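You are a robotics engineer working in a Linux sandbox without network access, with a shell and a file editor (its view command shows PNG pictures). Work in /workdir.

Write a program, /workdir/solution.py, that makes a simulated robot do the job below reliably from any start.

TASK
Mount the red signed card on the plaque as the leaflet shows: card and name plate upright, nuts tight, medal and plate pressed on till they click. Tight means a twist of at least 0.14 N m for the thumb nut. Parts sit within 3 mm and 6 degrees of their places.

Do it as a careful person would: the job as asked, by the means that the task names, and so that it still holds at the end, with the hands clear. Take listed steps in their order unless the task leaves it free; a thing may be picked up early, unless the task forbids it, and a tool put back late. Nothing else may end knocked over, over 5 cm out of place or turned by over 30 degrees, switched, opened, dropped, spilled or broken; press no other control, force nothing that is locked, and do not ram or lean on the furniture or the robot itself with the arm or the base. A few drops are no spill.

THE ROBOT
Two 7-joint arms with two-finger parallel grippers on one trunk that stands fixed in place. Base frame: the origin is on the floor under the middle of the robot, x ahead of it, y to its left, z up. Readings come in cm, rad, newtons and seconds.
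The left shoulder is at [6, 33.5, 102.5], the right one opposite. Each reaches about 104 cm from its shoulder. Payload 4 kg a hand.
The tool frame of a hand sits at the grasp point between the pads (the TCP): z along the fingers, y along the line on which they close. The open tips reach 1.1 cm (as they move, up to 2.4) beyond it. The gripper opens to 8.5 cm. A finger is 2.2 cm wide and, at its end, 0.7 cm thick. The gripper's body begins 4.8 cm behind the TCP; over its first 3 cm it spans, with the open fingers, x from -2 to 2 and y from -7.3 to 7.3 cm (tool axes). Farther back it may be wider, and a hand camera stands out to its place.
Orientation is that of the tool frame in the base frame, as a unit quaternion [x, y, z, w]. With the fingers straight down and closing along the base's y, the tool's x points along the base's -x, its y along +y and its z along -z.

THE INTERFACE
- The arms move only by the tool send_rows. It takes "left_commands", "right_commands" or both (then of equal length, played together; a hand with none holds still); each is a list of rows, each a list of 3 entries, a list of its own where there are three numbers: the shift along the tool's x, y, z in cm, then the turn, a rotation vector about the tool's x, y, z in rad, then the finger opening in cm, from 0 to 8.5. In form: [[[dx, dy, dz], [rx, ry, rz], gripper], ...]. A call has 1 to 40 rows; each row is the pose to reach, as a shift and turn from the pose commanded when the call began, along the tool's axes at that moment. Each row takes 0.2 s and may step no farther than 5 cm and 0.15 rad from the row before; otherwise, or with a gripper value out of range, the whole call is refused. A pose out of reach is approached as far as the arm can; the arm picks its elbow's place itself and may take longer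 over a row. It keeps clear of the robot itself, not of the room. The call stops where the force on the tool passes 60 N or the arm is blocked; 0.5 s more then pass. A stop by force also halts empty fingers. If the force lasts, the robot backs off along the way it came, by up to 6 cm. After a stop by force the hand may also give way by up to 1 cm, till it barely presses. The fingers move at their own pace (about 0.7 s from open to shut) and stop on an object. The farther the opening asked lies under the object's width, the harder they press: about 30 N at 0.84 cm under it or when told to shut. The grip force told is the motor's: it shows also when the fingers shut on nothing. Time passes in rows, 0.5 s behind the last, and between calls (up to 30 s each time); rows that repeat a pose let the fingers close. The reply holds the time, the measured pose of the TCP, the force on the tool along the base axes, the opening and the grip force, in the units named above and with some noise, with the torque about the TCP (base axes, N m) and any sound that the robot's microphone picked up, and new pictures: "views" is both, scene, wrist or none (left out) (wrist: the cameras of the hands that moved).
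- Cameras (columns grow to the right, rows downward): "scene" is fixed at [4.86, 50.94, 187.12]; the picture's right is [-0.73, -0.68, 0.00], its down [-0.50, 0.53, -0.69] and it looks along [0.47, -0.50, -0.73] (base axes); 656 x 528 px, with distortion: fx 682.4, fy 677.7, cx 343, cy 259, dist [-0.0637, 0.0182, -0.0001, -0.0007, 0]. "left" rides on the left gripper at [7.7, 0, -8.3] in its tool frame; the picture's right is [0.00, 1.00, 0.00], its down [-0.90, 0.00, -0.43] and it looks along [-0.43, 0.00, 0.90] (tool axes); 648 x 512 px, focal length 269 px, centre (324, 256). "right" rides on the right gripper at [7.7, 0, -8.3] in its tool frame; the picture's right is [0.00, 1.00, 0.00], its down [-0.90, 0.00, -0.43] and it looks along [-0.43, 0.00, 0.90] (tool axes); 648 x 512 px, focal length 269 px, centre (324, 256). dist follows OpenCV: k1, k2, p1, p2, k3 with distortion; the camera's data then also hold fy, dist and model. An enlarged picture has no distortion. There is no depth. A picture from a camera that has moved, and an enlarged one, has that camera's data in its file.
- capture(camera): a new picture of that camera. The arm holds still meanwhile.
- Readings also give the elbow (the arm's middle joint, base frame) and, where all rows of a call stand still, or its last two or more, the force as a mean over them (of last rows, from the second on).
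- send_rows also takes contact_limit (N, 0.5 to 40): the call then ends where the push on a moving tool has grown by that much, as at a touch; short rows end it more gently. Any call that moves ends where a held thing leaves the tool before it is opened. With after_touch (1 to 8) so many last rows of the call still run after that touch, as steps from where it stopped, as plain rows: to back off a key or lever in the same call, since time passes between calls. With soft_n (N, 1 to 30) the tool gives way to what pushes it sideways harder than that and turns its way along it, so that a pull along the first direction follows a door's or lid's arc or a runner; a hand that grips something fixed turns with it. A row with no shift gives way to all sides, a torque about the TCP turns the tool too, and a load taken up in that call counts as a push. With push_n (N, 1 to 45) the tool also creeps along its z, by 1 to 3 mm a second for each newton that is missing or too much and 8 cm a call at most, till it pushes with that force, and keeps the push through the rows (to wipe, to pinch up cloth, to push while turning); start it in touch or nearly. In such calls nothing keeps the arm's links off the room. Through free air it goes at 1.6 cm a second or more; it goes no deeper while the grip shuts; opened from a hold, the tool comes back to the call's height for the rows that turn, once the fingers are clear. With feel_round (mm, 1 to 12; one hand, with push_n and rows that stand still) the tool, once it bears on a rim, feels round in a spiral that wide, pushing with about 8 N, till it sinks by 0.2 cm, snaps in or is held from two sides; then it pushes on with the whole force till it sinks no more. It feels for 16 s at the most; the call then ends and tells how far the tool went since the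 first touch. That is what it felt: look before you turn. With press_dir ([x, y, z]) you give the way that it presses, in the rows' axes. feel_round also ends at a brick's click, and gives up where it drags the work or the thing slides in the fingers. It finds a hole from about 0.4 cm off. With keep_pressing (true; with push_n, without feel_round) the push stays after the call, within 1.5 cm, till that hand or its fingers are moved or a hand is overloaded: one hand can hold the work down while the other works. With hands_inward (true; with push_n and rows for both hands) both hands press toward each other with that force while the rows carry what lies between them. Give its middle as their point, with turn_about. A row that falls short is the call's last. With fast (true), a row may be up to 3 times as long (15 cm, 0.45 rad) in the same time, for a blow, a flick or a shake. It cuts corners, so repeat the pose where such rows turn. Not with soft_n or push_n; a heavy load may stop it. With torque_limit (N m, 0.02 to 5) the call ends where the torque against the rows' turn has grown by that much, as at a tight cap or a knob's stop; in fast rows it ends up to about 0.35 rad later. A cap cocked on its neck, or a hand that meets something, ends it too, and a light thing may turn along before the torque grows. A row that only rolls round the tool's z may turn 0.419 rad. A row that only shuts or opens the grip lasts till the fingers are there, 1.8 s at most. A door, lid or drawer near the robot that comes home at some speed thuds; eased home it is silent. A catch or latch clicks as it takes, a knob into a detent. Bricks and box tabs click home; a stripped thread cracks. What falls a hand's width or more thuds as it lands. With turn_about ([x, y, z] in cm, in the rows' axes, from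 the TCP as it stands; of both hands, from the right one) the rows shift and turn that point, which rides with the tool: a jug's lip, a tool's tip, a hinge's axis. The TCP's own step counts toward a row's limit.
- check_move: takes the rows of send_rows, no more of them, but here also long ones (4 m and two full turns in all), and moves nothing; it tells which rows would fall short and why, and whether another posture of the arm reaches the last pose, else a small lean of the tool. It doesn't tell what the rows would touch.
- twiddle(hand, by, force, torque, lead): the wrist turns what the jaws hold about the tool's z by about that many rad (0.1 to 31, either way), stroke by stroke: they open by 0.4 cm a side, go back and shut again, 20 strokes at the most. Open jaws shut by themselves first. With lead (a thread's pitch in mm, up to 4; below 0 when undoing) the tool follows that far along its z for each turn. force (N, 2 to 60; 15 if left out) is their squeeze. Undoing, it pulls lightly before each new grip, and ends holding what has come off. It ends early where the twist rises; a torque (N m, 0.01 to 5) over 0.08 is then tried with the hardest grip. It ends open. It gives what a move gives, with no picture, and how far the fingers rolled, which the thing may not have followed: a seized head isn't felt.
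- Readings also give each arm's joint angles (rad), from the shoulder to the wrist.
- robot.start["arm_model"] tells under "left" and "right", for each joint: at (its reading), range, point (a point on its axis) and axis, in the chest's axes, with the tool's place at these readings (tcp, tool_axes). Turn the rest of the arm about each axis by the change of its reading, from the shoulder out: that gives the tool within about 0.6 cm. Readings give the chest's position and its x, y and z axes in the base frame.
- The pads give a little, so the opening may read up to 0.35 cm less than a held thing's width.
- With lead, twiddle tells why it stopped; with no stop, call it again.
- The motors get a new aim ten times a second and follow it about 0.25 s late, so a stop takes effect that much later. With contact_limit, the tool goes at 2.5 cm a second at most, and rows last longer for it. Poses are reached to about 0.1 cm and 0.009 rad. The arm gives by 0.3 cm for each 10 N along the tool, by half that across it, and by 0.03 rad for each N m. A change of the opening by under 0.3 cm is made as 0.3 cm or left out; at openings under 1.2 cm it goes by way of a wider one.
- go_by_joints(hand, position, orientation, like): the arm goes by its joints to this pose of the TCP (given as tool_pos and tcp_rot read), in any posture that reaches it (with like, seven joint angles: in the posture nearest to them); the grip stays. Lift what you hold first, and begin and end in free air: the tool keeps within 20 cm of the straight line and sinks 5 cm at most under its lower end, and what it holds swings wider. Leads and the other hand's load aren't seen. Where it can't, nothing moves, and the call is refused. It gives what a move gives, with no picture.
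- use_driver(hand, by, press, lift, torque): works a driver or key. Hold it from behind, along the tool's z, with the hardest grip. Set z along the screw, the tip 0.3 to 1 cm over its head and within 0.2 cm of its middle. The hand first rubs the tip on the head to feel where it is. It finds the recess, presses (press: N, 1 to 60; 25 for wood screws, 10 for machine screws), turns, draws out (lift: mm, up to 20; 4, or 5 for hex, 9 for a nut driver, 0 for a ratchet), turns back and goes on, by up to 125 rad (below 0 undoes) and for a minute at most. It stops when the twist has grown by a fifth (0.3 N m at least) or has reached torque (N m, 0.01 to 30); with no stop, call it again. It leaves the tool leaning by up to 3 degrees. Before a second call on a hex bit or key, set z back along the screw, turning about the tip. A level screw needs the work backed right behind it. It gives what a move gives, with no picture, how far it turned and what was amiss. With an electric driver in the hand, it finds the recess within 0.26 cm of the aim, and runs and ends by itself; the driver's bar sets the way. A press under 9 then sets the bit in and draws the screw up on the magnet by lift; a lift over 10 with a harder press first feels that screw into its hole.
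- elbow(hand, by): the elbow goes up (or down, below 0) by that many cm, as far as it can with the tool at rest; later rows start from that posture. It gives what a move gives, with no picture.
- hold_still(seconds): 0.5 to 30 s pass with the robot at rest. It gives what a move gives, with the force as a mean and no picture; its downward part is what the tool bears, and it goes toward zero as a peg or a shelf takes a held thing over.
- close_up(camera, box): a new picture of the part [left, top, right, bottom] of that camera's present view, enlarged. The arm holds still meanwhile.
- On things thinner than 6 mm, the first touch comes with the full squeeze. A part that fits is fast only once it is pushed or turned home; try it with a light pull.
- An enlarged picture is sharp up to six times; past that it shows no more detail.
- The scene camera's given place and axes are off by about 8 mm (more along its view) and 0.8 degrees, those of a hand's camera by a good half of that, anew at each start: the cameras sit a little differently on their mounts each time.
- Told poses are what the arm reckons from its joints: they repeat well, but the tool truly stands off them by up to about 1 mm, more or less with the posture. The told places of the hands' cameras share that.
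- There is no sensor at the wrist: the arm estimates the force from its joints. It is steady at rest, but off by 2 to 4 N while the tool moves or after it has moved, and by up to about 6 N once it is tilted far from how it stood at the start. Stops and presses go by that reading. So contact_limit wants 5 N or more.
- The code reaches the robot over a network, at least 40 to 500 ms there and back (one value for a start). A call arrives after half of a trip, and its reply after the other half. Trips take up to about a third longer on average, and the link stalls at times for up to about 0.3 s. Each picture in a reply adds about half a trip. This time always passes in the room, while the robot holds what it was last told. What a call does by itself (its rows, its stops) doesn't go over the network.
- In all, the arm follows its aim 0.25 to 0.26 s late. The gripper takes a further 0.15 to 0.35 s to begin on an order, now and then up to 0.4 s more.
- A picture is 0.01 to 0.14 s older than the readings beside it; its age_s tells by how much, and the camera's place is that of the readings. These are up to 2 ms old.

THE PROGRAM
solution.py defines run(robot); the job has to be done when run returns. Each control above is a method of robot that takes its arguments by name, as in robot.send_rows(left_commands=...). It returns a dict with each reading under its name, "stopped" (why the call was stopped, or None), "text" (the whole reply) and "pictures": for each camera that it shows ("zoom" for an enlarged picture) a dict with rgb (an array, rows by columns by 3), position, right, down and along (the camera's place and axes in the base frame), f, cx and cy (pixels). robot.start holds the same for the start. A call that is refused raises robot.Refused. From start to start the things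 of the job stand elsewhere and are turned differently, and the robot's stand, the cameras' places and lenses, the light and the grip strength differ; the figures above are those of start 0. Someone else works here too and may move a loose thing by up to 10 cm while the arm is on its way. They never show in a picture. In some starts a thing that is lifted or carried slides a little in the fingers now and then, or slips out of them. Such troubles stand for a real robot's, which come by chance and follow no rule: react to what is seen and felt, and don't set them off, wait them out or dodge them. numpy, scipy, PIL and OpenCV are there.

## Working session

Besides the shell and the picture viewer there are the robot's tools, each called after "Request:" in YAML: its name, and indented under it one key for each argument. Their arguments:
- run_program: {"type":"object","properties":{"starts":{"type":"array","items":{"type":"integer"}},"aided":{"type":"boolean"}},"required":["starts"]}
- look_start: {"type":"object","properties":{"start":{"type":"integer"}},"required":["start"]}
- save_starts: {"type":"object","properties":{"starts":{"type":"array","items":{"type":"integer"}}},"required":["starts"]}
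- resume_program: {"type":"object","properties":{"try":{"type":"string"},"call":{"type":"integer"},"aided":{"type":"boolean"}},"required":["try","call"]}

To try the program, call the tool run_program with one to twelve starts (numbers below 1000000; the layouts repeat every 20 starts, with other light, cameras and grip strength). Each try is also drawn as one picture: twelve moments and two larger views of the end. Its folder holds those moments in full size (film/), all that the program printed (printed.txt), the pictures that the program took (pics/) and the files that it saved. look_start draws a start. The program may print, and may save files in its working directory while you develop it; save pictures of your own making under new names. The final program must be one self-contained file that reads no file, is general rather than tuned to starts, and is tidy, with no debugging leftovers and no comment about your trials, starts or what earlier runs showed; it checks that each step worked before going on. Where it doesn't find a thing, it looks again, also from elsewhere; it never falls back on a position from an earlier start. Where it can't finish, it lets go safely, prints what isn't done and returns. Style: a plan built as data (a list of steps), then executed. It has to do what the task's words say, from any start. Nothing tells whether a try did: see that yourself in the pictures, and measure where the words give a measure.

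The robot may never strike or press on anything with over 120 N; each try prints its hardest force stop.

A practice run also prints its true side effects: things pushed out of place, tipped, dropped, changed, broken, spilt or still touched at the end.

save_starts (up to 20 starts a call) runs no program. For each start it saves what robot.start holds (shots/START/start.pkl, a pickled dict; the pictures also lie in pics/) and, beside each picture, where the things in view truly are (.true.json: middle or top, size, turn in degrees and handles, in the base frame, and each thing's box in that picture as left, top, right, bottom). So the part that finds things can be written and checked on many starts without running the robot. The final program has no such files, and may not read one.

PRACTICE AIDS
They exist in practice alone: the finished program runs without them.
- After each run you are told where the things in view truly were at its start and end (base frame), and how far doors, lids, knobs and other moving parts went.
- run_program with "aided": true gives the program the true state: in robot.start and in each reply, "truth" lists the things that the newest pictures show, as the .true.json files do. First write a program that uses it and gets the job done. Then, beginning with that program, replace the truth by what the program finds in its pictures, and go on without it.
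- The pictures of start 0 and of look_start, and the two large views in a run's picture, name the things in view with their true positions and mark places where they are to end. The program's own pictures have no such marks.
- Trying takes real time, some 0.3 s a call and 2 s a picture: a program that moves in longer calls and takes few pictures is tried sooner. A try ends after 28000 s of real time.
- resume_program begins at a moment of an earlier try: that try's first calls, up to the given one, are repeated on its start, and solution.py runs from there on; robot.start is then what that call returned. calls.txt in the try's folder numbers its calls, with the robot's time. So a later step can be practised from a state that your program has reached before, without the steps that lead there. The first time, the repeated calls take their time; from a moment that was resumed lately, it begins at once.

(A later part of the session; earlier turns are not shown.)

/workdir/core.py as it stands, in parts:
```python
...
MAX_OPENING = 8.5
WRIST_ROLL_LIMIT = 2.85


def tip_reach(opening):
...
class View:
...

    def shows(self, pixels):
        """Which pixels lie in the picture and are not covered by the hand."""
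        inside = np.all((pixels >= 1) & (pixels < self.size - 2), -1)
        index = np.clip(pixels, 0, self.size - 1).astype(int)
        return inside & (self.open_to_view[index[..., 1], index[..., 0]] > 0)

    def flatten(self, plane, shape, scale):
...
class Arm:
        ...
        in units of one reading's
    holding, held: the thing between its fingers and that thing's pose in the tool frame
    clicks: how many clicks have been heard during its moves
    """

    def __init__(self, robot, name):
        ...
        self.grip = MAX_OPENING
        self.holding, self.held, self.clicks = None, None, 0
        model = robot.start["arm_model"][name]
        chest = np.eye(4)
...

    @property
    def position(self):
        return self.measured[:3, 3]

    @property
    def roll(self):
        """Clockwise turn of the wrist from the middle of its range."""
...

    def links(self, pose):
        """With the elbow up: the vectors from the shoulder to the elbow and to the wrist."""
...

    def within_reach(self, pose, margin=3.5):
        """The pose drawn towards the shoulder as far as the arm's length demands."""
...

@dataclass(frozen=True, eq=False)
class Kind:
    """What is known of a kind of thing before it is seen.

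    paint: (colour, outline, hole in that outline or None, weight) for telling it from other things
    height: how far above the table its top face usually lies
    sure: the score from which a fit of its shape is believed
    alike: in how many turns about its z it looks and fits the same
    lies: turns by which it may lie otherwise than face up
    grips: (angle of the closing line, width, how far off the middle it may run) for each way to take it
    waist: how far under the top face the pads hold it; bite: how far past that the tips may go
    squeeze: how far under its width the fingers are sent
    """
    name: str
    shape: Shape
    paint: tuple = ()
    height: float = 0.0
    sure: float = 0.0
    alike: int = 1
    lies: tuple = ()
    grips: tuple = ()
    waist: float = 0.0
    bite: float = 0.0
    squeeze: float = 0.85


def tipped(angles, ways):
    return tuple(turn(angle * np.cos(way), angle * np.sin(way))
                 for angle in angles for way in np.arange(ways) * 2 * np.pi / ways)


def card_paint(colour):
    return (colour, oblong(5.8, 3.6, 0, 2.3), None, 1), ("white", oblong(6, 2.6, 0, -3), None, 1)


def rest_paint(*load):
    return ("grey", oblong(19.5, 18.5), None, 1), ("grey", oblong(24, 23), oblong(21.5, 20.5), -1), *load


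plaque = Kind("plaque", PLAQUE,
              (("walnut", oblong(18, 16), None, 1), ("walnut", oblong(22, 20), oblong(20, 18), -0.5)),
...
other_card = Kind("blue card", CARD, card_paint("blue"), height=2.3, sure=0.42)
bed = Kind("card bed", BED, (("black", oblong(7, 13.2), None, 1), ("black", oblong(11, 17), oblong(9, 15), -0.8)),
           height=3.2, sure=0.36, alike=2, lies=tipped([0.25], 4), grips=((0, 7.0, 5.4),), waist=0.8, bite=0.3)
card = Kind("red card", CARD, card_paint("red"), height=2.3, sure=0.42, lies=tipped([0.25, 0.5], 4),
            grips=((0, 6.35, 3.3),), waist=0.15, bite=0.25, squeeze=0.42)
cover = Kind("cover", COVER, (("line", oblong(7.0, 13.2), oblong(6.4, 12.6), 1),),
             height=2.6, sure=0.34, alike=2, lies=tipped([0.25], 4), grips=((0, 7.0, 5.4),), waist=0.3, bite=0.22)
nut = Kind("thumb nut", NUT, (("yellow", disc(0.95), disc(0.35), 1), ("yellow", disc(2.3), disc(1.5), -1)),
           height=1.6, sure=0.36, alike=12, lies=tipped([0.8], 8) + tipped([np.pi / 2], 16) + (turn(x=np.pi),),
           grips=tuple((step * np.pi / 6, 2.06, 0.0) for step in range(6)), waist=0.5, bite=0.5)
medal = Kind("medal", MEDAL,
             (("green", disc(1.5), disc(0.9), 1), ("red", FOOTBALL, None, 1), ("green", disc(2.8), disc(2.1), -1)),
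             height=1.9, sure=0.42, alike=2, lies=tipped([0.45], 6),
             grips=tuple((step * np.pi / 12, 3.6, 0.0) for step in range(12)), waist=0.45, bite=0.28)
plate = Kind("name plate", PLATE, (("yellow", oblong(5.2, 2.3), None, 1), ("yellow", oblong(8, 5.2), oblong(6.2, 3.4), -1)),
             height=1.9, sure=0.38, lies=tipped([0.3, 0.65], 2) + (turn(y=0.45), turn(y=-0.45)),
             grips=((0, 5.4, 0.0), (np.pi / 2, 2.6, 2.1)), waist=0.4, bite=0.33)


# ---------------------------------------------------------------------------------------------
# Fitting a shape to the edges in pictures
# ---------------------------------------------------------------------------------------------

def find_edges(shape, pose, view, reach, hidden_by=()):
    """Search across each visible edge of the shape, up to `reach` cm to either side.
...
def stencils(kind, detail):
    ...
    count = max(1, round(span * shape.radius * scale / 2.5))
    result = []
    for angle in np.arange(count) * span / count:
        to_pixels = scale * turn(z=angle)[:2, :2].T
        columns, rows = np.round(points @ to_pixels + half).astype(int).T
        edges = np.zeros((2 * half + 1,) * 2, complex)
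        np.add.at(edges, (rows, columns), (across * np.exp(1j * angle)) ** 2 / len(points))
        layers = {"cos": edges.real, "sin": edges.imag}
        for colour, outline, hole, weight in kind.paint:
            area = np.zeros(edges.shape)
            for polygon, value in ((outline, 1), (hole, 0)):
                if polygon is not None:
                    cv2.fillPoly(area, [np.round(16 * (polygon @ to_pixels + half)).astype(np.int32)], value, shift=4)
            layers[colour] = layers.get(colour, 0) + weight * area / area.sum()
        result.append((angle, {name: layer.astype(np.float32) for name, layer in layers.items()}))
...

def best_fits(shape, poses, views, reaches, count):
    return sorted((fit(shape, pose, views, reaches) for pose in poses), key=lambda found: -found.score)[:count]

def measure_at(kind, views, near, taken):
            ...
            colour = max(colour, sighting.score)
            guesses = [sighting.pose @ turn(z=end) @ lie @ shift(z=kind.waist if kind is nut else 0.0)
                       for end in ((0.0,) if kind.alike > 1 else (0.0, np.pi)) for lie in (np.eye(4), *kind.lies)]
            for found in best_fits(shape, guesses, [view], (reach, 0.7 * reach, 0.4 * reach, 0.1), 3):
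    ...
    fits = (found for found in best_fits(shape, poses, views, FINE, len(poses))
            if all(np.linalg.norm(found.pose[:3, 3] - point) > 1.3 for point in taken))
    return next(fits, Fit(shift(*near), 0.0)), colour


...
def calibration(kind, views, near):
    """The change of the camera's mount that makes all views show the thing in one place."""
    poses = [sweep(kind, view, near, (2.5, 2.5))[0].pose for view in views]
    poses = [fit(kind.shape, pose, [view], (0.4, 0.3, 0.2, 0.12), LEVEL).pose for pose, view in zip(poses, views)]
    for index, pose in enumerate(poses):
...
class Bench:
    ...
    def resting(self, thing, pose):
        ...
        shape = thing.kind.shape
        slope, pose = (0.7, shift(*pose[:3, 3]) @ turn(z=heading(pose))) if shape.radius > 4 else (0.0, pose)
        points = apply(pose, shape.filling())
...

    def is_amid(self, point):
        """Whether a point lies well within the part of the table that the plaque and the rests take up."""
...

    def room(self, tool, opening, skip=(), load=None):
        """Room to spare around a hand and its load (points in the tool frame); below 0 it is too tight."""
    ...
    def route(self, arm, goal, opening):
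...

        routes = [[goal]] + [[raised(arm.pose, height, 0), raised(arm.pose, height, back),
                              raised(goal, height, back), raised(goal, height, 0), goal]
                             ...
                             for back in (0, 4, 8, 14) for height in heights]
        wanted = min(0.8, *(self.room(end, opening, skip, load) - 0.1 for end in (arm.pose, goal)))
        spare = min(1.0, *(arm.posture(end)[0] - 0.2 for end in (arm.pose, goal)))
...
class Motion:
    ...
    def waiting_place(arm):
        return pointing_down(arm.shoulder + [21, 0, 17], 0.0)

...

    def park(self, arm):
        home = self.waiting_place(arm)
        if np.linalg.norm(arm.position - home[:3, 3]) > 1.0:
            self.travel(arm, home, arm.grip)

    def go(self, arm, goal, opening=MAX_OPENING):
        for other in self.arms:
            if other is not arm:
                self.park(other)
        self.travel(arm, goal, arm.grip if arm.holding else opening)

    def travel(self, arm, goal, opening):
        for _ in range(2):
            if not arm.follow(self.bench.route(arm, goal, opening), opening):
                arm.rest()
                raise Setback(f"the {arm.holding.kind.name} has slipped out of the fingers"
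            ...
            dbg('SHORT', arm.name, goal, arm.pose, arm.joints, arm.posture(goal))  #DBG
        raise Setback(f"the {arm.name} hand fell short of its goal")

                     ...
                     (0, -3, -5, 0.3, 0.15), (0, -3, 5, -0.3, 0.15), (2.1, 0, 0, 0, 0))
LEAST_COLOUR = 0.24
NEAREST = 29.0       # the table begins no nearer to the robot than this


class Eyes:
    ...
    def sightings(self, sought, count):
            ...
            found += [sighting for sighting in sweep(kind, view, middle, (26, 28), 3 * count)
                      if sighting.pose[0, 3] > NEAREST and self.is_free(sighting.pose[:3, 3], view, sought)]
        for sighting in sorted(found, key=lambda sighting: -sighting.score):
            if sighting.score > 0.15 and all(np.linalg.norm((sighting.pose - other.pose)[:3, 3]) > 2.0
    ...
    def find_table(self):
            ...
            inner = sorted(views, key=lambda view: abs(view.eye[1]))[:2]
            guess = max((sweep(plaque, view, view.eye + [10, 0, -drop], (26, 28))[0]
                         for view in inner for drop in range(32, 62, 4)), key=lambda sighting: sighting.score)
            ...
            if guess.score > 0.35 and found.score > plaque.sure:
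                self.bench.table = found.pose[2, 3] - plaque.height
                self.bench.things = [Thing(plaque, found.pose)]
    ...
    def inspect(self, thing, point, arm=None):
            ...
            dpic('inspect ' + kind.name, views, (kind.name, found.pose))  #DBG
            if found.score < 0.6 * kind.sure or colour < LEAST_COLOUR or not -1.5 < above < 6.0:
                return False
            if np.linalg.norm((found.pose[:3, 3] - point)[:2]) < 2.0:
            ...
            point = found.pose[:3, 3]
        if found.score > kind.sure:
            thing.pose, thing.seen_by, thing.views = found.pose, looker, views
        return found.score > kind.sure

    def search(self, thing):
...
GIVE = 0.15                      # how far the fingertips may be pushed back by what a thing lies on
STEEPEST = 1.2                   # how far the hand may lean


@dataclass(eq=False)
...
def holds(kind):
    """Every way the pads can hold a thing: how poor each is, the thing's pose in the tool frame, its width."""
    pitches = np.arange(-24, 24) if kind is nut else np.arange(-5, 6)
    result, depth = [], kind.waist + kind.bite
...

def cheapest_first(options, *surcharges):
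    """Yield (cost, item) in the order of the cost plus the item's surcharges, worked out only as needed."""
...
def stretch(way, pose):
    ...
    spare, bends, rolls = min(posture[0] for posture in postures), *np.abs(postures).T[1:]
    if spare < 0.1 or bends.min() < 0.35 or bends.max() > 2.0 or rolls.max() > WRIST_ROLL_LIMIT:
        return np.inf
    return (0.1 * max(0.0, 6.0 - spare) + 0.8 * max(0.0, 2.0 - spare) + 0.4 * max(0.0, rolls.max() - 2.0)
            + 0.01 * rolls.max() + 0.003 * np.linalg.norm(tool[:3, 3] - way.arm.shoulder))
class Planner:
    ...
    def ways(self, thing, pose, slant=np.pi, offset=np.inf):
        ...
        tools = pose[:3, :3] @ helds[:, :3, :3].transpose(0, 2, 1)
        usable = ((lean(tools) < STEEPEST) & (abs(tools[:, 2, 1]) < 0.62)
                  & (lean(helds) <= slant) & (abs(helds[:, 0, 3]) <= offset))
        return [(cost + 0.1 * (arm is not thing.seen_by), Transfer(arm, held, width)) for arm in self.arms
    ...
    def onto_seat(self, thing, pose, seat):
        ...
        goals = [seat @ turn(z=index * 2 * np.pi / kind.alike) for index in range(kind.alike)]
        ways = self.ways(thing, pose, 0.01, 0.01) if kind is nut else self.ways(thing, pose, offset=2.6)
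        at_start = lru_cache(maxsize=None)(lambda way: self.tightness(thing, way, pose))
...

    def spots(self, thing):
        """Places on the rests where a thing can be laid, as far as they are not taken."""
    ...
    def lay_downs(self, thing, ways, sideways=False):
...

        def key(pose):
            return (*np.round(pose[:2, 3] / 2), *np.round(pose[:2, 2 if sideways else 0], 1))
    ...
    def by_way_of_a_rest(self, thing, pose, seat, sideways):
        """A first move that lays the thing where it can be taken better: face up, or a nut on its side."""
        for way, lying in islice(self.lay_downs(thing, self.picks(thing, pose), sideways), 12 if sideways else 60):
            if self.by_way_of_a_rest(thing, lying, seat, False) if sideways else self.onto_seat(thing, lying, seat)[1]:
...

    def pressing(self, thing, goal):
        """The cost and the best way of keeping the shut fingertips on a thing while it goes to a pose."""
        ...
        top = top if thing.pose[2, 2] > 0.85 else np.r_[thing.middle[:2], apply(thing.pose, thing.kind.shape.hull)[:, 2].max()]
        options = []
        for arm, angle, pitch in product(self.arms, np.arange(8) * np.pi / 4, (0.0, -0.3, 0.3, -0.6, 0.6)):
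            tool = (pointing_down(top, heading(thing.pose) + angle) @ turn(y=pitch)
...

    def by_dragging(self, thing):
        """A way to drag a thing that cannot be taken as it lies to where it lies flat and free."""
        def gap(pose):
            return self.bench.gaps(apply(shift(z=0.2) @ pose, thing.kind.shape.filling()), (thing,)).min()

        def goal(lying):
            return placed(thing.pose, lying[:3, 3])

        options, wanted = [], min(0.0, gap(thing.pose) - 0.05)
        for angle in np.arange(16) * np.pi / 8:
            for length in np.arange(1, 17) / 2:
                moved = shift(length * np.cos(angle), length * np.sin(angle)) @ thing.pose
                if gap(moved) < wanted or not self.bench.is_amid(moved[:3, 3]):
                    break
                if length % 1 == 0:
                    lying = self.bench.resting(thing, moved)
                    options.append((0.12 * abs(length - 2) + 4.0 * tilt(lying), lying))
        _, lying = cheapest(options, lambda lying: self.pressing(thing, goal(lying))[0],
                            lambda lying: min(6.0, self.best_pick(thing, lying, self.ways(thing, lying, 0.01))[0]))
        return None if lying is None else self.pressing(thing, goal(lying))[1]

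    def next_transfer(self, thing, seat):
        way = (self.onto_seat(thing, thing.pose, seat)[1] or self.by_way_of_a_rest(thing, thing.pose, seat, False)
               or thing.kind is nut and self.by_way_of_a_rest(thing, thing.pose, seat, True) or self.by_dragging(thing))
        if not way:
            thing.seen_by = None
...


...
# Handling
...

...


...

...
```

View /workdir/tmp/a.png

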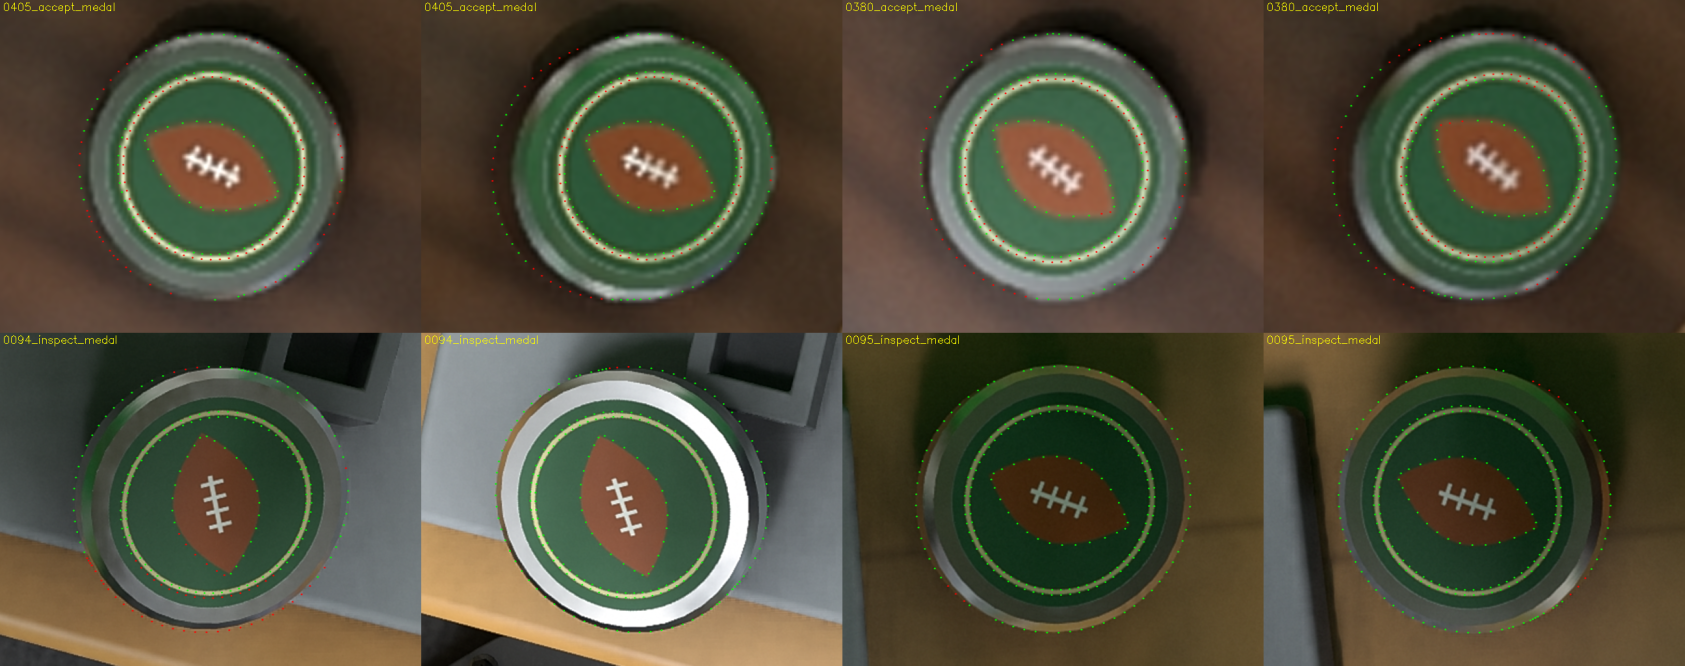

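```bash
cd /workdir/tmp && cat > t_false.py <<'E'
from dv import *
import re
ims=[]
for lf in sorted(glob.glob('../runs/01[78]*/log.txt')):
    for l in open(lf):
        m=re.search(r'#(\d+) inspect \w+ thumb nut \[.*t([\d.]+)°\] fit ([\d.]+) colour ([\d.]+) above (-?[\d.]+)',l)
        if m and float(m[3])>.44 and float(m[4])<.38:
            vs,pairs=load(lf[:-7]+'dbg/%04d_inspect_thumb_nut.pkl'%int(m[1]))
            ims.append(draw(NUT,pairs[0][1],vs[0],text=f'{lf[17:19]} f{m[3]} c{m[4]} a{m[5]}',size=(230,200),mag=2.2))
print(len(ims)); mont(ims[:48],'a.png',8,(230,200))
E
python t_false.py
```

```text
38
```

View /workdir/tmp/a.png

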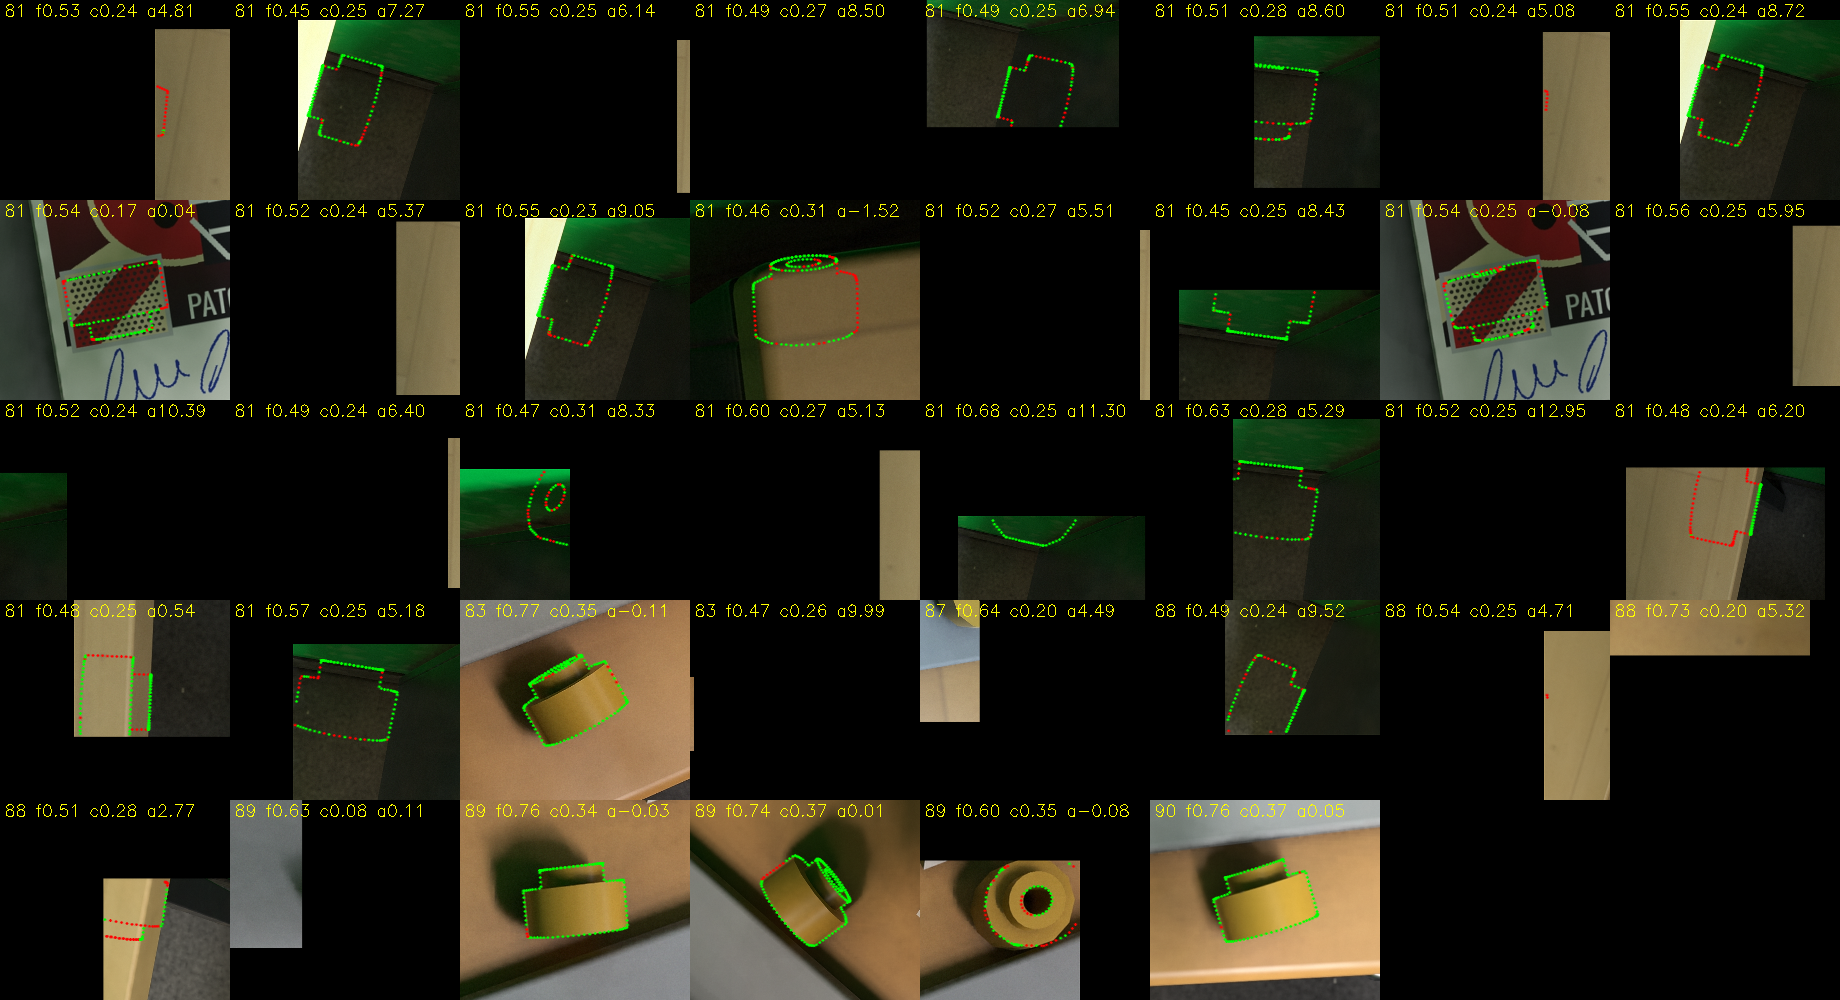

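```bash
cd /workdir/tmp && python - <<'E'
from ed import *
# ---- kinds: grips
cut('35','@dataclass(frozen=True, eq=False)\nclass Kind','def tipped','''@dataclass(frozen=True, eq=False)
class Grip:
    """A place at which the pads can hold a thing.

    frame: in the thing's frame, where the pads bear, with x along the closing line and z towards the hand
    waist, bite: how deep that lies, and how far past it the tips may go
    span: how far to either side it may lie instead
    pitches: by how many 24ths of a half turn the hand may lean either way about the closing line
    """
    frame: np.ndarray
    width: float
    waist: float
    bite: float
    span: float = 0.0
    pitches: int = 5
    cost: float = 0.0


@dataclass(frozen=True, eq=False)
class Kind:
    """What is known of a kind of thing before it is seen.

    paint: (colour, outline, hole in that outline or None, weight) for telling it from other things
    height: how far above the table its top face usually lies
    sure: the score from which a fit of its shape is believed
    alike: in how many turns about its z it looks and fits the same
    lies: turns by which it may lie otherwise than face up
    squeeze: how far under its width the fingers are sent
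    """
    name: str
    shape: Shape
    paint: tuple = ()
    height: float = 0.0
    sure: float = 0.0
    alike: int = 1
    lies: tuple = ()
    grips: tuple = ()
    squeeze: float = 0.85

    @property
    def is_broad(self):
        return self.shape.radius > 4.0


def across(angle, width, waist, bite, y=0.0, **more):
    """A grip from above, with the closing line at an angle to the thing's x."""
    return Grip(shift(0, y, -waist) @ turn(z=angle), width, waist, bite, **more)


def by_the_faces(shape):
    """Grips on the faces of a flat thing at either long edge, for when it stands leaning."""
    return tuple(Grip(shift(side * (shape.high[0] - 0.6), 0, shape.low[2] / 2) @ turn(y=side * np.pi / 2),
                      -shape.low[2], 0.6, 0.5, span=0.45 * shape.high[1], pitches=3, cost=3.0) for side in (-1, 1))


''')
cut('35','bed = Kind(',None,'''bed = Kind("card bed", BED, (("black", oblong(7, 13.2), None, 1), ("black", oblong(11, 17), oblong(9, 15), -0.8)),
           height=3.2, sure=0.38, alike=2, lies=tipped([0.3], 4) + tipped([0.7], 4)[1::2],
           grips=(across(0, 7.0, 0.8, 0.3, span=5.4),
                  *(across(np.pi / 2, 2.08, 0.18, 0.17, y, span=0.9, pitches=0, cost=3.0) for y in (-5.56, 5.56))))
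card = Kind("red card", CARD, card_paint("red"), height=2.3, sure=0.45, lies=tipped([0.3, 0.7], 4),
            grips=(across(0, 6.35, 0.15, 0.25, span=3.3), *by_the_faces(CARD)), squeeze=0.42)
cover = Kind("cover", COVER, (("line", oblong(7.0, 13.2), oblong(6.4, 12.6), 1),),
             height=2.6, sure=0.34, alike=2, lies=tipped([0.3], 4) + tipped([0.7], 4)[1::2],
             grips=(across(0, 7.0, 0.3, 0.22, span=5.4), *by_the_faces(COVER)))
nut = Kind("thumb nut", NUT, (("yellow", disc(0.95), disc(0.35), 1), ("yellow", disc(2.3), disc(1.5), -1)),
           height=1.6, sure=0.48, alike=12,
           lies=tuple(lie @ shift(z=0.5) for lie in (*tipped([0.8], 8), *tipped([np.pi / 2], 16), turn(x=np.pi))),
           grips=tuple(across(step * np.pi / 6, 2.06, 0.5, 0.5, pitches=24) for step in range(6)))
medal = Kind("medal", MEDAL,
             (("green", disc(1.5), disc(0.9), 1), ("red", FOOTBALL, None, 1), ("green", disc(2.8), disc(2.1), -1)),
             height=1.9, sure=0.42, alike=2, lies=tipped([0.45], 6),
             grips=tuple(across(step * np.pi / 12, 3.6, 0.45, 0.28) for step in range(12)))
plate = Kind("name plate", PLATE, (("yellow", oblong(5.2, 2.3), None, 1), ("yellow", oblong(8, 5.2), oblong(6.2, 3.4), -1)),
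             height=1.9, sure=0.38, lies=tipped([0.3, 0.65], 2) + (turn(y=0.45), turn(y=-0.45)),
             grips=(across(0, 5.4, 0.4, 0.33), across(np.pi / 2, 2.6, 0.4, 0.33, span=2.1)))


''')
# ---- measuring
sub('50','''            guesses = [sighting.pose @ turn(z=end) @ lie @ shift(z=kind.waist if kind is nut else 0.0)
''','''            guesses = [sighting.pose @ turn(z=end) @ lie
''')
sub('50','''            if all(np.linalg.norm(found.pose[:3, 3] - point) > 1.3 for point in taken))
''','''            if all(np.linalg.norm(found.pose[:3, 3] - point) > 1.3 for point in taken)
            and all(view.holds(view.project(found.pose[:3, 3])) for view in views))
''')
sub('20','''    def shows(self, pixels):
        """Which pixels lie in the picture and are not covered by the hand."""
        inside = np.all((pixels >= 1) & (pixels < self.size - 2), -1)
        index = np.clip(pixels, 0, self.size - 1).astype(int)
        return inside & (self.open_to_view[index[..., 1], index[..., 0]] > 0)
''','''    def holds(self, pixels):
        return np.all((pixels >= 1) & (pixels < self.size - 2), -1)

    def shows(self, pixels):
        """Which pixels lie in the picture and are not covered by the hand."""
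        index = np.clip(pixels, 0, self.size - 1).astype(int)
        return self.holds(pixels) & (self.open_to_view[index[..., 1], index[..., 0]] > 0)
''')
sub('50','''    poses = [sweep(kind, view, near, (2.5, 2.5))[0].pose for view in views]
''','''    near = measure(kind, views[:2], near)[0].pose[:3, 3] if False else measure(kind, views[1:2], near)[0].pose[:3, 3]
    poses = [sweep(kind, view, near, (3.0, 3.0))[0].pose for view in views]
''')
sub('50','measure(kind, views[:2], near)[0].pose[:3, 3] if False else ','')
# ---- eyes
sub('70','''LEAST_COLOUR = 0.24
NEAREST = 29.0       # the table begins no nearer to the robot than this
''','''LEAST_COLOUR = 0.27
''')
sub('70','''if sighting.pose[0, 3] > NEAREST and self.is_free''','''if self.bench.is_around(sighting.pose[:3, 3]) and self.is_free''')
sub('70',''' and self.is_free(sighting.pose[:3, 3], view, sought)]''','''
                      and self.is_free(sighting.pose[:3, 3], view, sought)]''')
cut('70','            guess = max((sweep(plaque','                self.bench.table =','''            guesses = sorted((sweep(plaque, view, view.eye + [10, 0, -drop], (26, 28))[0]
                              for view in inner for drop in range(32, 62, 3)), key=lambda sighting: -sighting.score)
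            found = max((fit(PLAQUE, guess.pose @ turn(z=quarter * np.pi / 2), views, (1.5, 1.0, 0.8, 0.8), LEVEL)
                         for guess in guesses[:8] for quarter in range(4)), key=lambda found: found.score)
            dbg('table', guesses[0].score, found.score, found.pose)  #DBG
            if guesses[0].score > 0.35 and found.score > 0.45:
''')
sub('70','''or colour < LEAST_COLOUR or not -1.5 < above < 6.0:
                return False''','''or colour < LEAST_COLOUR or not -3.0 < above < 6.0:
                return False''')
sub('70','''        if found.score > kind.sure:
            thing.pose, thing.seen_by, thing.views = found.pose, looker, views
        return found.score > kind.sure
''','''        if found.score < kind.sure or (kind.grips and not self.bench.bears(thing, found.pose)):
            return False
        thing.pose, thing.seen_by, thing.views = found.pose, looker, views
        return True
''')
# ---- bench
cut('60','    def is_amid','    def room(','''    def bears(self, thing, pose):
        """Whether a thing can lie at a pose: not sunk in the table, nor high over it with nothing near."""
        points = apply(pose, thing.kind.shape.filling())
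        return -0.6 < points[:, 2].min() - self.table < RAIL_HEIGHT + 1.6 or abs(self.gaps(points, (thing,)).min()) < 0.6

    def spread(self):
        """The least and the greatest x and y of the plaque and the rests."""
        points = np.vstack([thing.outline(0.0) for kind in (plaque, frame_rest, card_rest) for thing in self.all(kind)])
        return points.min(0)[:2], points.max(0)[:2]

    def is_amid(self, point):
        """Whether a point lies well within the part of the table that the plaque and the rests take up."""
        low, high = self.spread()
        return np.all((point[:2] > low + 1.5) & (point[:2] < high - 1.5))

    def is_around(self, point):
        """Whether a point lies in the part of the table where things may be."""
        low, high = self.spread()
        aside = 22.0 if self.all(frame_rest) and self.all(card_rest) else 45.0
        return np.all((point[:2] > low - (12.0, aside)) & (point[:2] < high + (22.0, aside)))

''')
cut('60','        routes = [[goal]] +','        wanted = min(0.8','''        def end_first(stops):
            """The same route with a broad load turned along it, so that it would bridge the gaps if it fell."""
            loads = [stop @ arm.held for stop in stops[1:3]]
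            course = np.arctan2(*(loads[1] - loads[0])[1::-1, 3])
            options = [[arm.within_reach(shift(*pose[:3, 3]) @ turn(z=course + side - heading(pose))
                                         @ shift(*-pose[:3, 3]) @ stop, 2.0) for pose, stop in zip(loads, stops[1:3])]
                       for side in (-np.pi / 2, np.pi / 2)]
            rolls = [np.array([arm.posture(pose)[2] for pose in (stops[0], *turned, goal)]) for turned in options]
            efforts = [abs(np.diff(roll)).sum() + 100 * (abs(roll).max() > WRIST_ROLL_LIMIT) for roll in rolls]
            return [stops[0], *options[np.argmin(efforts)], *stops[3:]] if min(efforts) < 100 else stops

        routes = [[goal]] + [[raised(arm.pose, height, 0), raised(arm.pose, height, back),
                              raised(goal, height, back), raised(goal, height, 0), goal]
                             for heights in ((3.4, 4.5, 5.7, 6.6), (10.0, 14.0), (28.0,))
                             for back in (0, 4, 8, 14) for height in heights]
        if arm.holding and arm.holding.kind.is_broad and apart(arm.pose @ arm.held, goal @ arm.held)[0] > 6.0:
            routes = [*map(end_first, routes[1:5]), *routes]
''')
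cut('60','    def go(self','    def travel','''    def go(self, arm, goal, opening=MAX_OPENING):
        for other in self.arms:
            if other is not arm:
                self.park(other)
        if arm.is_wound and not arm.holding:
            self.park(arm)
        self.travel(arm, goal, arm.grip if arm.holding else opening)

''')
cut('60','    def park(self','    def go(self','''    def park(self, arm):
        """Take a hand to its waiting place, and undo there what its arm has wound up."""
        home = self.waiting_place(arm)
        try:
            if np.linalg.norm(arm.position - home[:3, 3]) > 1.0:
                self.travel(arm, home, arm.grip)
        except Setback:
            if not arm.is_wound:
                raise
            arm.move(arm.within_reach(placed(arm.pose, [*arm.position[:2], home[2, 3]])))
        if arm.is_wound:
            dbg('UNWIND', arm.name, arm.joints)  #DBG
            arm.unwind(home)

''')
sub('60','''        raise Setback(f"the {arm.name} hand fell short of its goal")''','''        arm.failures.append(goal)
        raise Setback(f"the {arm.name} hand fell short of its goal")''')
# ---- arm
sub('20','''    holding, held: the thing between its fingers and that thing's pose in the tool frame
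    clicks: how many clicks have been heard during its moves
''','''    holding, held, width: the thing between its fingers, its pose in the tool frame and its width there
    clicks: how many clicks have been heard during its moves
    failures: tool poses at which something went wrong
''')
sub('20','''        self.holding, self.held, self.clicks = None, None, 0
''','''        self.holding, self.held, self.width = None, None, 0.0
        self.clicks, self.failures = 0, []
''')
sub('20','''    def links(self, pose):''','''    @property
    def is_wound(self):
        """Whether the first and third joints have turned far against each other, as they may with the upper arm upright."""
        return abs(self.joints[2]) > 1.0

    def links(self, pose):''')
sub('20','''    def within_reach(self''','''    def is_hemmed_in(self, pose):
        """Whether the wrist would come too near the chest or the other arm where that waits."""
        x, y, _ = pose[:3, 3] - self.hand * pose[:3, 2] - self.shoulder * [1, -1, 1]
        return x < 11.0 or np.hypot(max(0.0, x - WAITING_PLACE[0]), y) < 20.0

    def within_reach(self''')
sub('20','WRIST_ROLL_LIMIT = 2.85\n','WRIST_ROLL_LIMIT = 2.85\nWAITING_PLACE = (21.0, 0.0, 17.0)    # of a hand, from its shoulder\n')
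sub('60','arm.shoulder + [21, 0, 17]','arm.shoulder + WAITING_PLACE')
# ---- grasps
cut('80','    pitches = np.arange(-24, 24)','def cheapest_first','''    result = []
    for grip, end in product(kind.grips, (-np.pi / 2, np.pi / 2)):
        depth, pitches = grip.waist + grip.bite, np.arange(-grip.pitches, min(grip.pitches + 1, 24)) * np.pi / 24
        for pitch, offset, along, less in product(pitches, np.unique(np.linspace(-grip.span, grip.span, 7)),
                                                  (0.0, -0.6, 0.6), (0.0, 0.1, 0.2, 0.4)):
            if depth - less > 0.12:
                tool = (grip.frame @ turn(z=end) @ turn(x=np.pi) @ shift(offset) @ turn(y=pitch)
                        @ shift(along, 0, grip.bite - less - tip_reach(grip.width)))
                result.append((grip.cost + 0.25 * abs(offset) + 0.3 * abs(along) + less / depth, inverse(tool), grip.width))
    return tuple(map(np.array, zip(*result)))


''')
sub('80','''    if spare < 0.1 or bends.min() < 0.35 or bends.max() > 2.0 or rolls.max() > WRIST_ROLL_LIMIT:
        return np.inf
    return (0.1 *''','''    failures = sum(np.linalg.norm((failure - tool)[:2, 3]) < 2.5 and apart(failure, tool)[1] < 0.3
                   for failure in way.arm.failures)
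    if (spare < 0.1 or bends.min() < 0.35 or bends.max() > 2.0 or rolls.max() > WRIST_ROLL_LIMIT
            or failures > 1 or way.arm.is_hemmed_in(tool)):
        return np.inf
    return (2.0 * failures + 0.1 *''')
sub('80','''        usable = ((lean(tools) < STEEPEST) & (abs(tools[:, 2, 1]) < 0.62)
                  & (lean(helds) <= slant) & (abs(helds[:, 0, 3]) <= offset))''','''        usable = (lean(tools) < STEEPEST) & (lean(helds) <= slant) & (abs(helds[:, 0, 3]) <= offset)''')
sub('80','''        ways = self.ways(thing, pose, 0.01, 0.01) if kind is nut else self.ways(thing, pose, offset=2.6)''','''        ways = self.ways(thing, pose, 0.01, 0.01) if kind is nut else self.ways(thing, pose, 0.7, 2.6)''')
cut('80','    def spots(','        def key(pose)','''    def spots(self, thing, rails):
        """Places where a thing can be laid: on the rests, and a broad one on their rails or beside the studs."""
        spots = [self.bench.plaque.pose @ shift(5.2)] if thing.kind.is_broad else []
        for kind, places in ((frame_rest, FRAME_RAILS), (card_rest, CARD_RAILS)):
            for rest in self.bench.all(kind):
                spots += [rest.pose @ shift(x, y) for x, y in product((-6.5, -3, 0, 3, 6.5), (-6, -3.2))]
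                spots += [rest.pose @ shift(x, y, RAIL_HEIGHT) for x, y in places if rails]
        return spots

    @staticmethod
    def releases(kind, way, sideways):
        """Poses in which a thing so held may be let go: (cost, that pose, the pose it then comes to lie in)."""
        line, side = way.held[1, :3], np.sign(way.held[2, 0])
        if abs(line[2]) > 0.5:
            hinge = shift(side * kind.shape.high[0])
            return [(0.0, hinge @ turn(y=side * TOPPLE) @ inverse(hinge), np.eye(4))]
        square = turn(z=-np.arctan2(line[1], line[0]))
        if sideways:
            return [(0.0, turn(x=tip) @ square, turn(x=tip) @ square) for tip in (np.pi / 2, -np.pi / 2)]
        return [(abs(tip), turn(x=tip) @ square, square) for tip in ((0.0, 0.25, -0.25) if kind is nut else (0.0,))]

    def lay_downs(self, thing, ways, sideways=False):
        """Ways to lay a thing down, each with another pose that it comes to lie in."""
        shape, options, used = thing.kind.shape, [], set()
        places = {rails: [(0.01 * np.linalg.norm(spot[:3, 3] - thing.middle) - 0.3 * (spot[2, 3] - self.bench.table),
                           spot @ turn(z=angle)) for spot in self.spots(thing, rails) for angle in np.arange(12) * np.pi / 6]
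                  for rails in (False, True)}
        for cost, way in ways:
            for extra, *poses in self.releases(thing.kind, way, sideways):
                released, lying = (shift(z=-apply(pose, shape.hull)[:, 2].min()) @ pose for pose in poses)
                tool, (points, margins) = released @ inverse(way.held), hand_points(round(way.width, 1))
                fall = max(0.0, np.max(margins - apply(tool, points)[:, 2]))
                if lean(tool) < STEEPEST and fall < 0.45:
                    options += [(cost + extra + lean(tool) + 2.0 * fall + far, (way, place, shift(z=fall) @ released, lying))
                                for far, place in places[thing.kind.is_broad and tilt(released) < 0.1]]

''')
sub('80','STEEPEST = 1.2                   # how far the hand may lean\n','STEEPEST = 1.2                   # how far the hand may lean\nTOPPLE = 0.85                    # the slope at which a thing held by its faces is stood down, to topple flat\n')
sub('80','''        for way, lying in islice(self.lay_downs(thing, self.picks(thing, pose), sideways), 12 if sideways else 60):''','''        for way, lying in islice(self.lay_downs(thing, self.picks(thing, pose), sideways), 12 if sideways else 60):''')
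cut('80','    def pressing(self','        options = []\n        for arm, angle, pitch','''    def pressing(self, thing, goal, top):
        """The cost and the best way of keeping the shut fingertips at a point on a thing while it goes to a pose."""
''')
cut('80','    def by_dragging',None,'''    def by_dragging(self, thing):
        """A way to drag a thing that cannot be taken as it lies to where it lies flat and free.

        A broad thing that leans is pressed at its high edge, which tips it level, and drawn uphill.
        """
        def gap(pose):
            return self.bench.gaps(apply(shift(z=0.2) @ pose, shape.filling()), (thing,)).min()

        def way_to(lying):
            return self.pressing(thing, shift(*(lying - start)[:2, 3]) @ thing.pose, top)

        shape, start, uphill = thing.kind.shape, thing.pose, np.zeros(2)
        top = np.r_[thing.middle[:2], apply(start, shape.hull)[:, 2].max()]
        if thing.kind.is_broad and tilt(start) > 0.1:
            slope, uphill = start[2, :2], -unit(start[:2, 2])
            top = apply(start, [*slope / np.max(abs(slope) / (shape.high[:2] - 0.2)), 0])
            start = shift(*top) @ swing(start[:3, 2], UP) @ shift(*-top) @ start
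        options, wanted = [], min(0.0, gap(start) - 0.05)
        for course in unit(disc(1.0, sides=16)):
            for length in np.arange(1, 17) / 2:
                moved = shift(*length * course) @ start
                if gap(moved) < wanted or not self.bench.is_amid(moved[:3, 3]) or course @ uphill < 0.5 * uphill @ uphill:
                    break
                if length % 1 == 0:
                    lying = self.bench.resting(thing, moved)
                    options.append((0.12 * abs(length - 3) + 6.0 * tilt(lying), lying))
        _, lying = cheapest(options, lambda lying: way_to(lying)[0],
                            lambda lying: min(2.0, self.best_pick(thing, lying, self.ways(thing, lying, 0.01)[:400])[0]))
        return None if lying is None else way_to(lying)[1]

    def next_transfer(self, thing, seat):
        way = (self.onto_seat(thing, thing.pose, seat)[1] or self.by_way_of_a_rest(thing, thing.pose, seat, False)
               or thing.kind is nut and self.by_way_of_a_rest(thing, thing.pose, seat, True) or self.by_dragging(thing))
        if not way:
            thing.seen_by = None
            for arm in self.arms:
                arm.failures.clear()
            raise Setback(f"there is no way to take the {thing.kind.name} as it lies")
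        return way


''')
sub('80','self.ways(thing, lying, 0.01)[:400])','self.ways(thing, lying, 0.01))')
# ---- hands
sub('90','''            arm.move(above)
            raise''','''            arm.failures.append(tool)
            arm.move(above)
            raise''')
sub('90','''        arm.fingers(way.width - thing.kind.squeeze)
''','''        arm.fingers(max(0.0, way.width - thing.kind.squeeze))
''')
sub('90','arm.holding, arm.held = thing, shift(miss[0], 0, miss[2]) @ way.held','arm.holding, arm.held, arm.width = thing, shift(miss[0], 0, miss[2]) @ way.held, way.width')
sub('90','''        if not arm.grips() or abs(arm.opening - way.width) > 0.3:
            self.let_go(arm)''','''        if not arm.grips() or abs(arm.opening - way.width) > min(0.3, 0.8 * way.width):
            arm.failures.append(arm.pose)
            self.let_go(arm)''')
sub('90','''        self.make_sure_of_hold(arm)

    def make_sure_of_hold(self, arm):
        if not self.eyes.check_hold(arm):
            raise Setback(f"the {arm.holding.kind.name} cannot be made out in the fingers")
''','''        self.eyes.check_hold(arm)
''')
sub('90','''            self.make_sure_of_hold(arm)
''','''            if not self.eyes.check_hold(arm):
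                raise Setback(f"the {kind.name} cannot be made out in the fingers")
''')
sub('90','max(arm.opening, arm.grip + thing.kind.squeeze)','max(arm.opening, arm.width)')
sub('90','Transfer(arm, arm.held, arm.grip + thing.kind.squeeze)','Transfer(arm, arm.held, arm.width)')
sub('90','''        arm.move(shift(z=-0.6) @ tool, step=0.12, contact_limit=DRAG)
''','''        arm.failures.append(tool)
        arm.move(shift(z=-0.6 - 3.0 * np.sin(tilt(thing.pose)) * thing.kind.is_broad) @ tool, step=0.12, contact_limit=DRAG)
''')
sub('90','self.planner.pressing(thing, thing.pose)','self.planner.pressing(thing, thing.pose, thing.pose[:3, 3])')
sub('95','''board.views, (0.3, 0.2, *FINE), 1)[0]''','''board.views, (0.3, 0.2, *FINE), 1,
                          LEVEL if kind is medal else FREE)[0]''')
sub('50','''def best_fits(shape, poses, views, reaches, count):
    return sorted((fit(shape, pose, views, reaches) for''','''def best_fits(shape, poses, views, reaches, count, play=FREE):
    return sorted((fit(shape, pose, views, reaches, play) for''')
sub('95','for _ in range(14):','for _ in range(10):')
sub('60','if shape.radius > 4 else','if thing.kind.is_broad else')
E
cd .. && ./build.py && cd tmp && cat > t_cal2.py <<'E'
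from dv import *
for f,near in (('82/dbg/0034',[50.911,20.584,97.48]),('82/dbg/0146',[50.26,20.493,97.48])):
    vs,_=load('../runs/018_start'+f+'_calfail.pkl'); t=time.time(); c,s=calibration(cover,vs,np.array(near)); print(s,c[:3,3],np.degrees(rotvec(c)),time.time()-t)
E
python t_cal2.py; timeout 500 python t_plan.py 0 2 3 10 15 1 8
```

```text
0.5816802850677214 [ 0.082 -0.024 -0.174] [0.415 0.527 0.152] 4.368025064468384
0.5495295391397857 [ 0.091 -0.03  -0.179] [0.366 0.574 0.016] 4.559259653091431
0 bed:L card:R cover:L nut:R nut:R(15,0) nut:L nut:L medal:R(9,0) plate:R 3s
2 bed:L card:R cover:L nut:L(38,38)>L nut:R nut:L(38,38)>L nut:L medal:R(26,0) plate:R 5s
3 bed:R(8,8) card:R cover:R(23,23) nut:R nut:L(60,30)>L(15,61)>R nut:L>L(15,61)>R nut:L>R medal:R plate:R 28s
10 bed:L card:R cover:L nut:L nut:L nut:L(30,46)>L nut:L medal:R plate:R(8,8) 3s
15 rests 1
15 bed:L card:R cover:L nut:L nut:R(17,0) nut:L nut:L medal:R(11,0) plate:R 1s
1 bed:R card:R cover:L nut:R(16,0) nut:R nut:L nut:L(5,31)>L medal:R plate:R 4s
8 bed:L card:R cover:L nut:L nut:L(15,61)>L nut:L nut:L medal:R plate:R 3s
```

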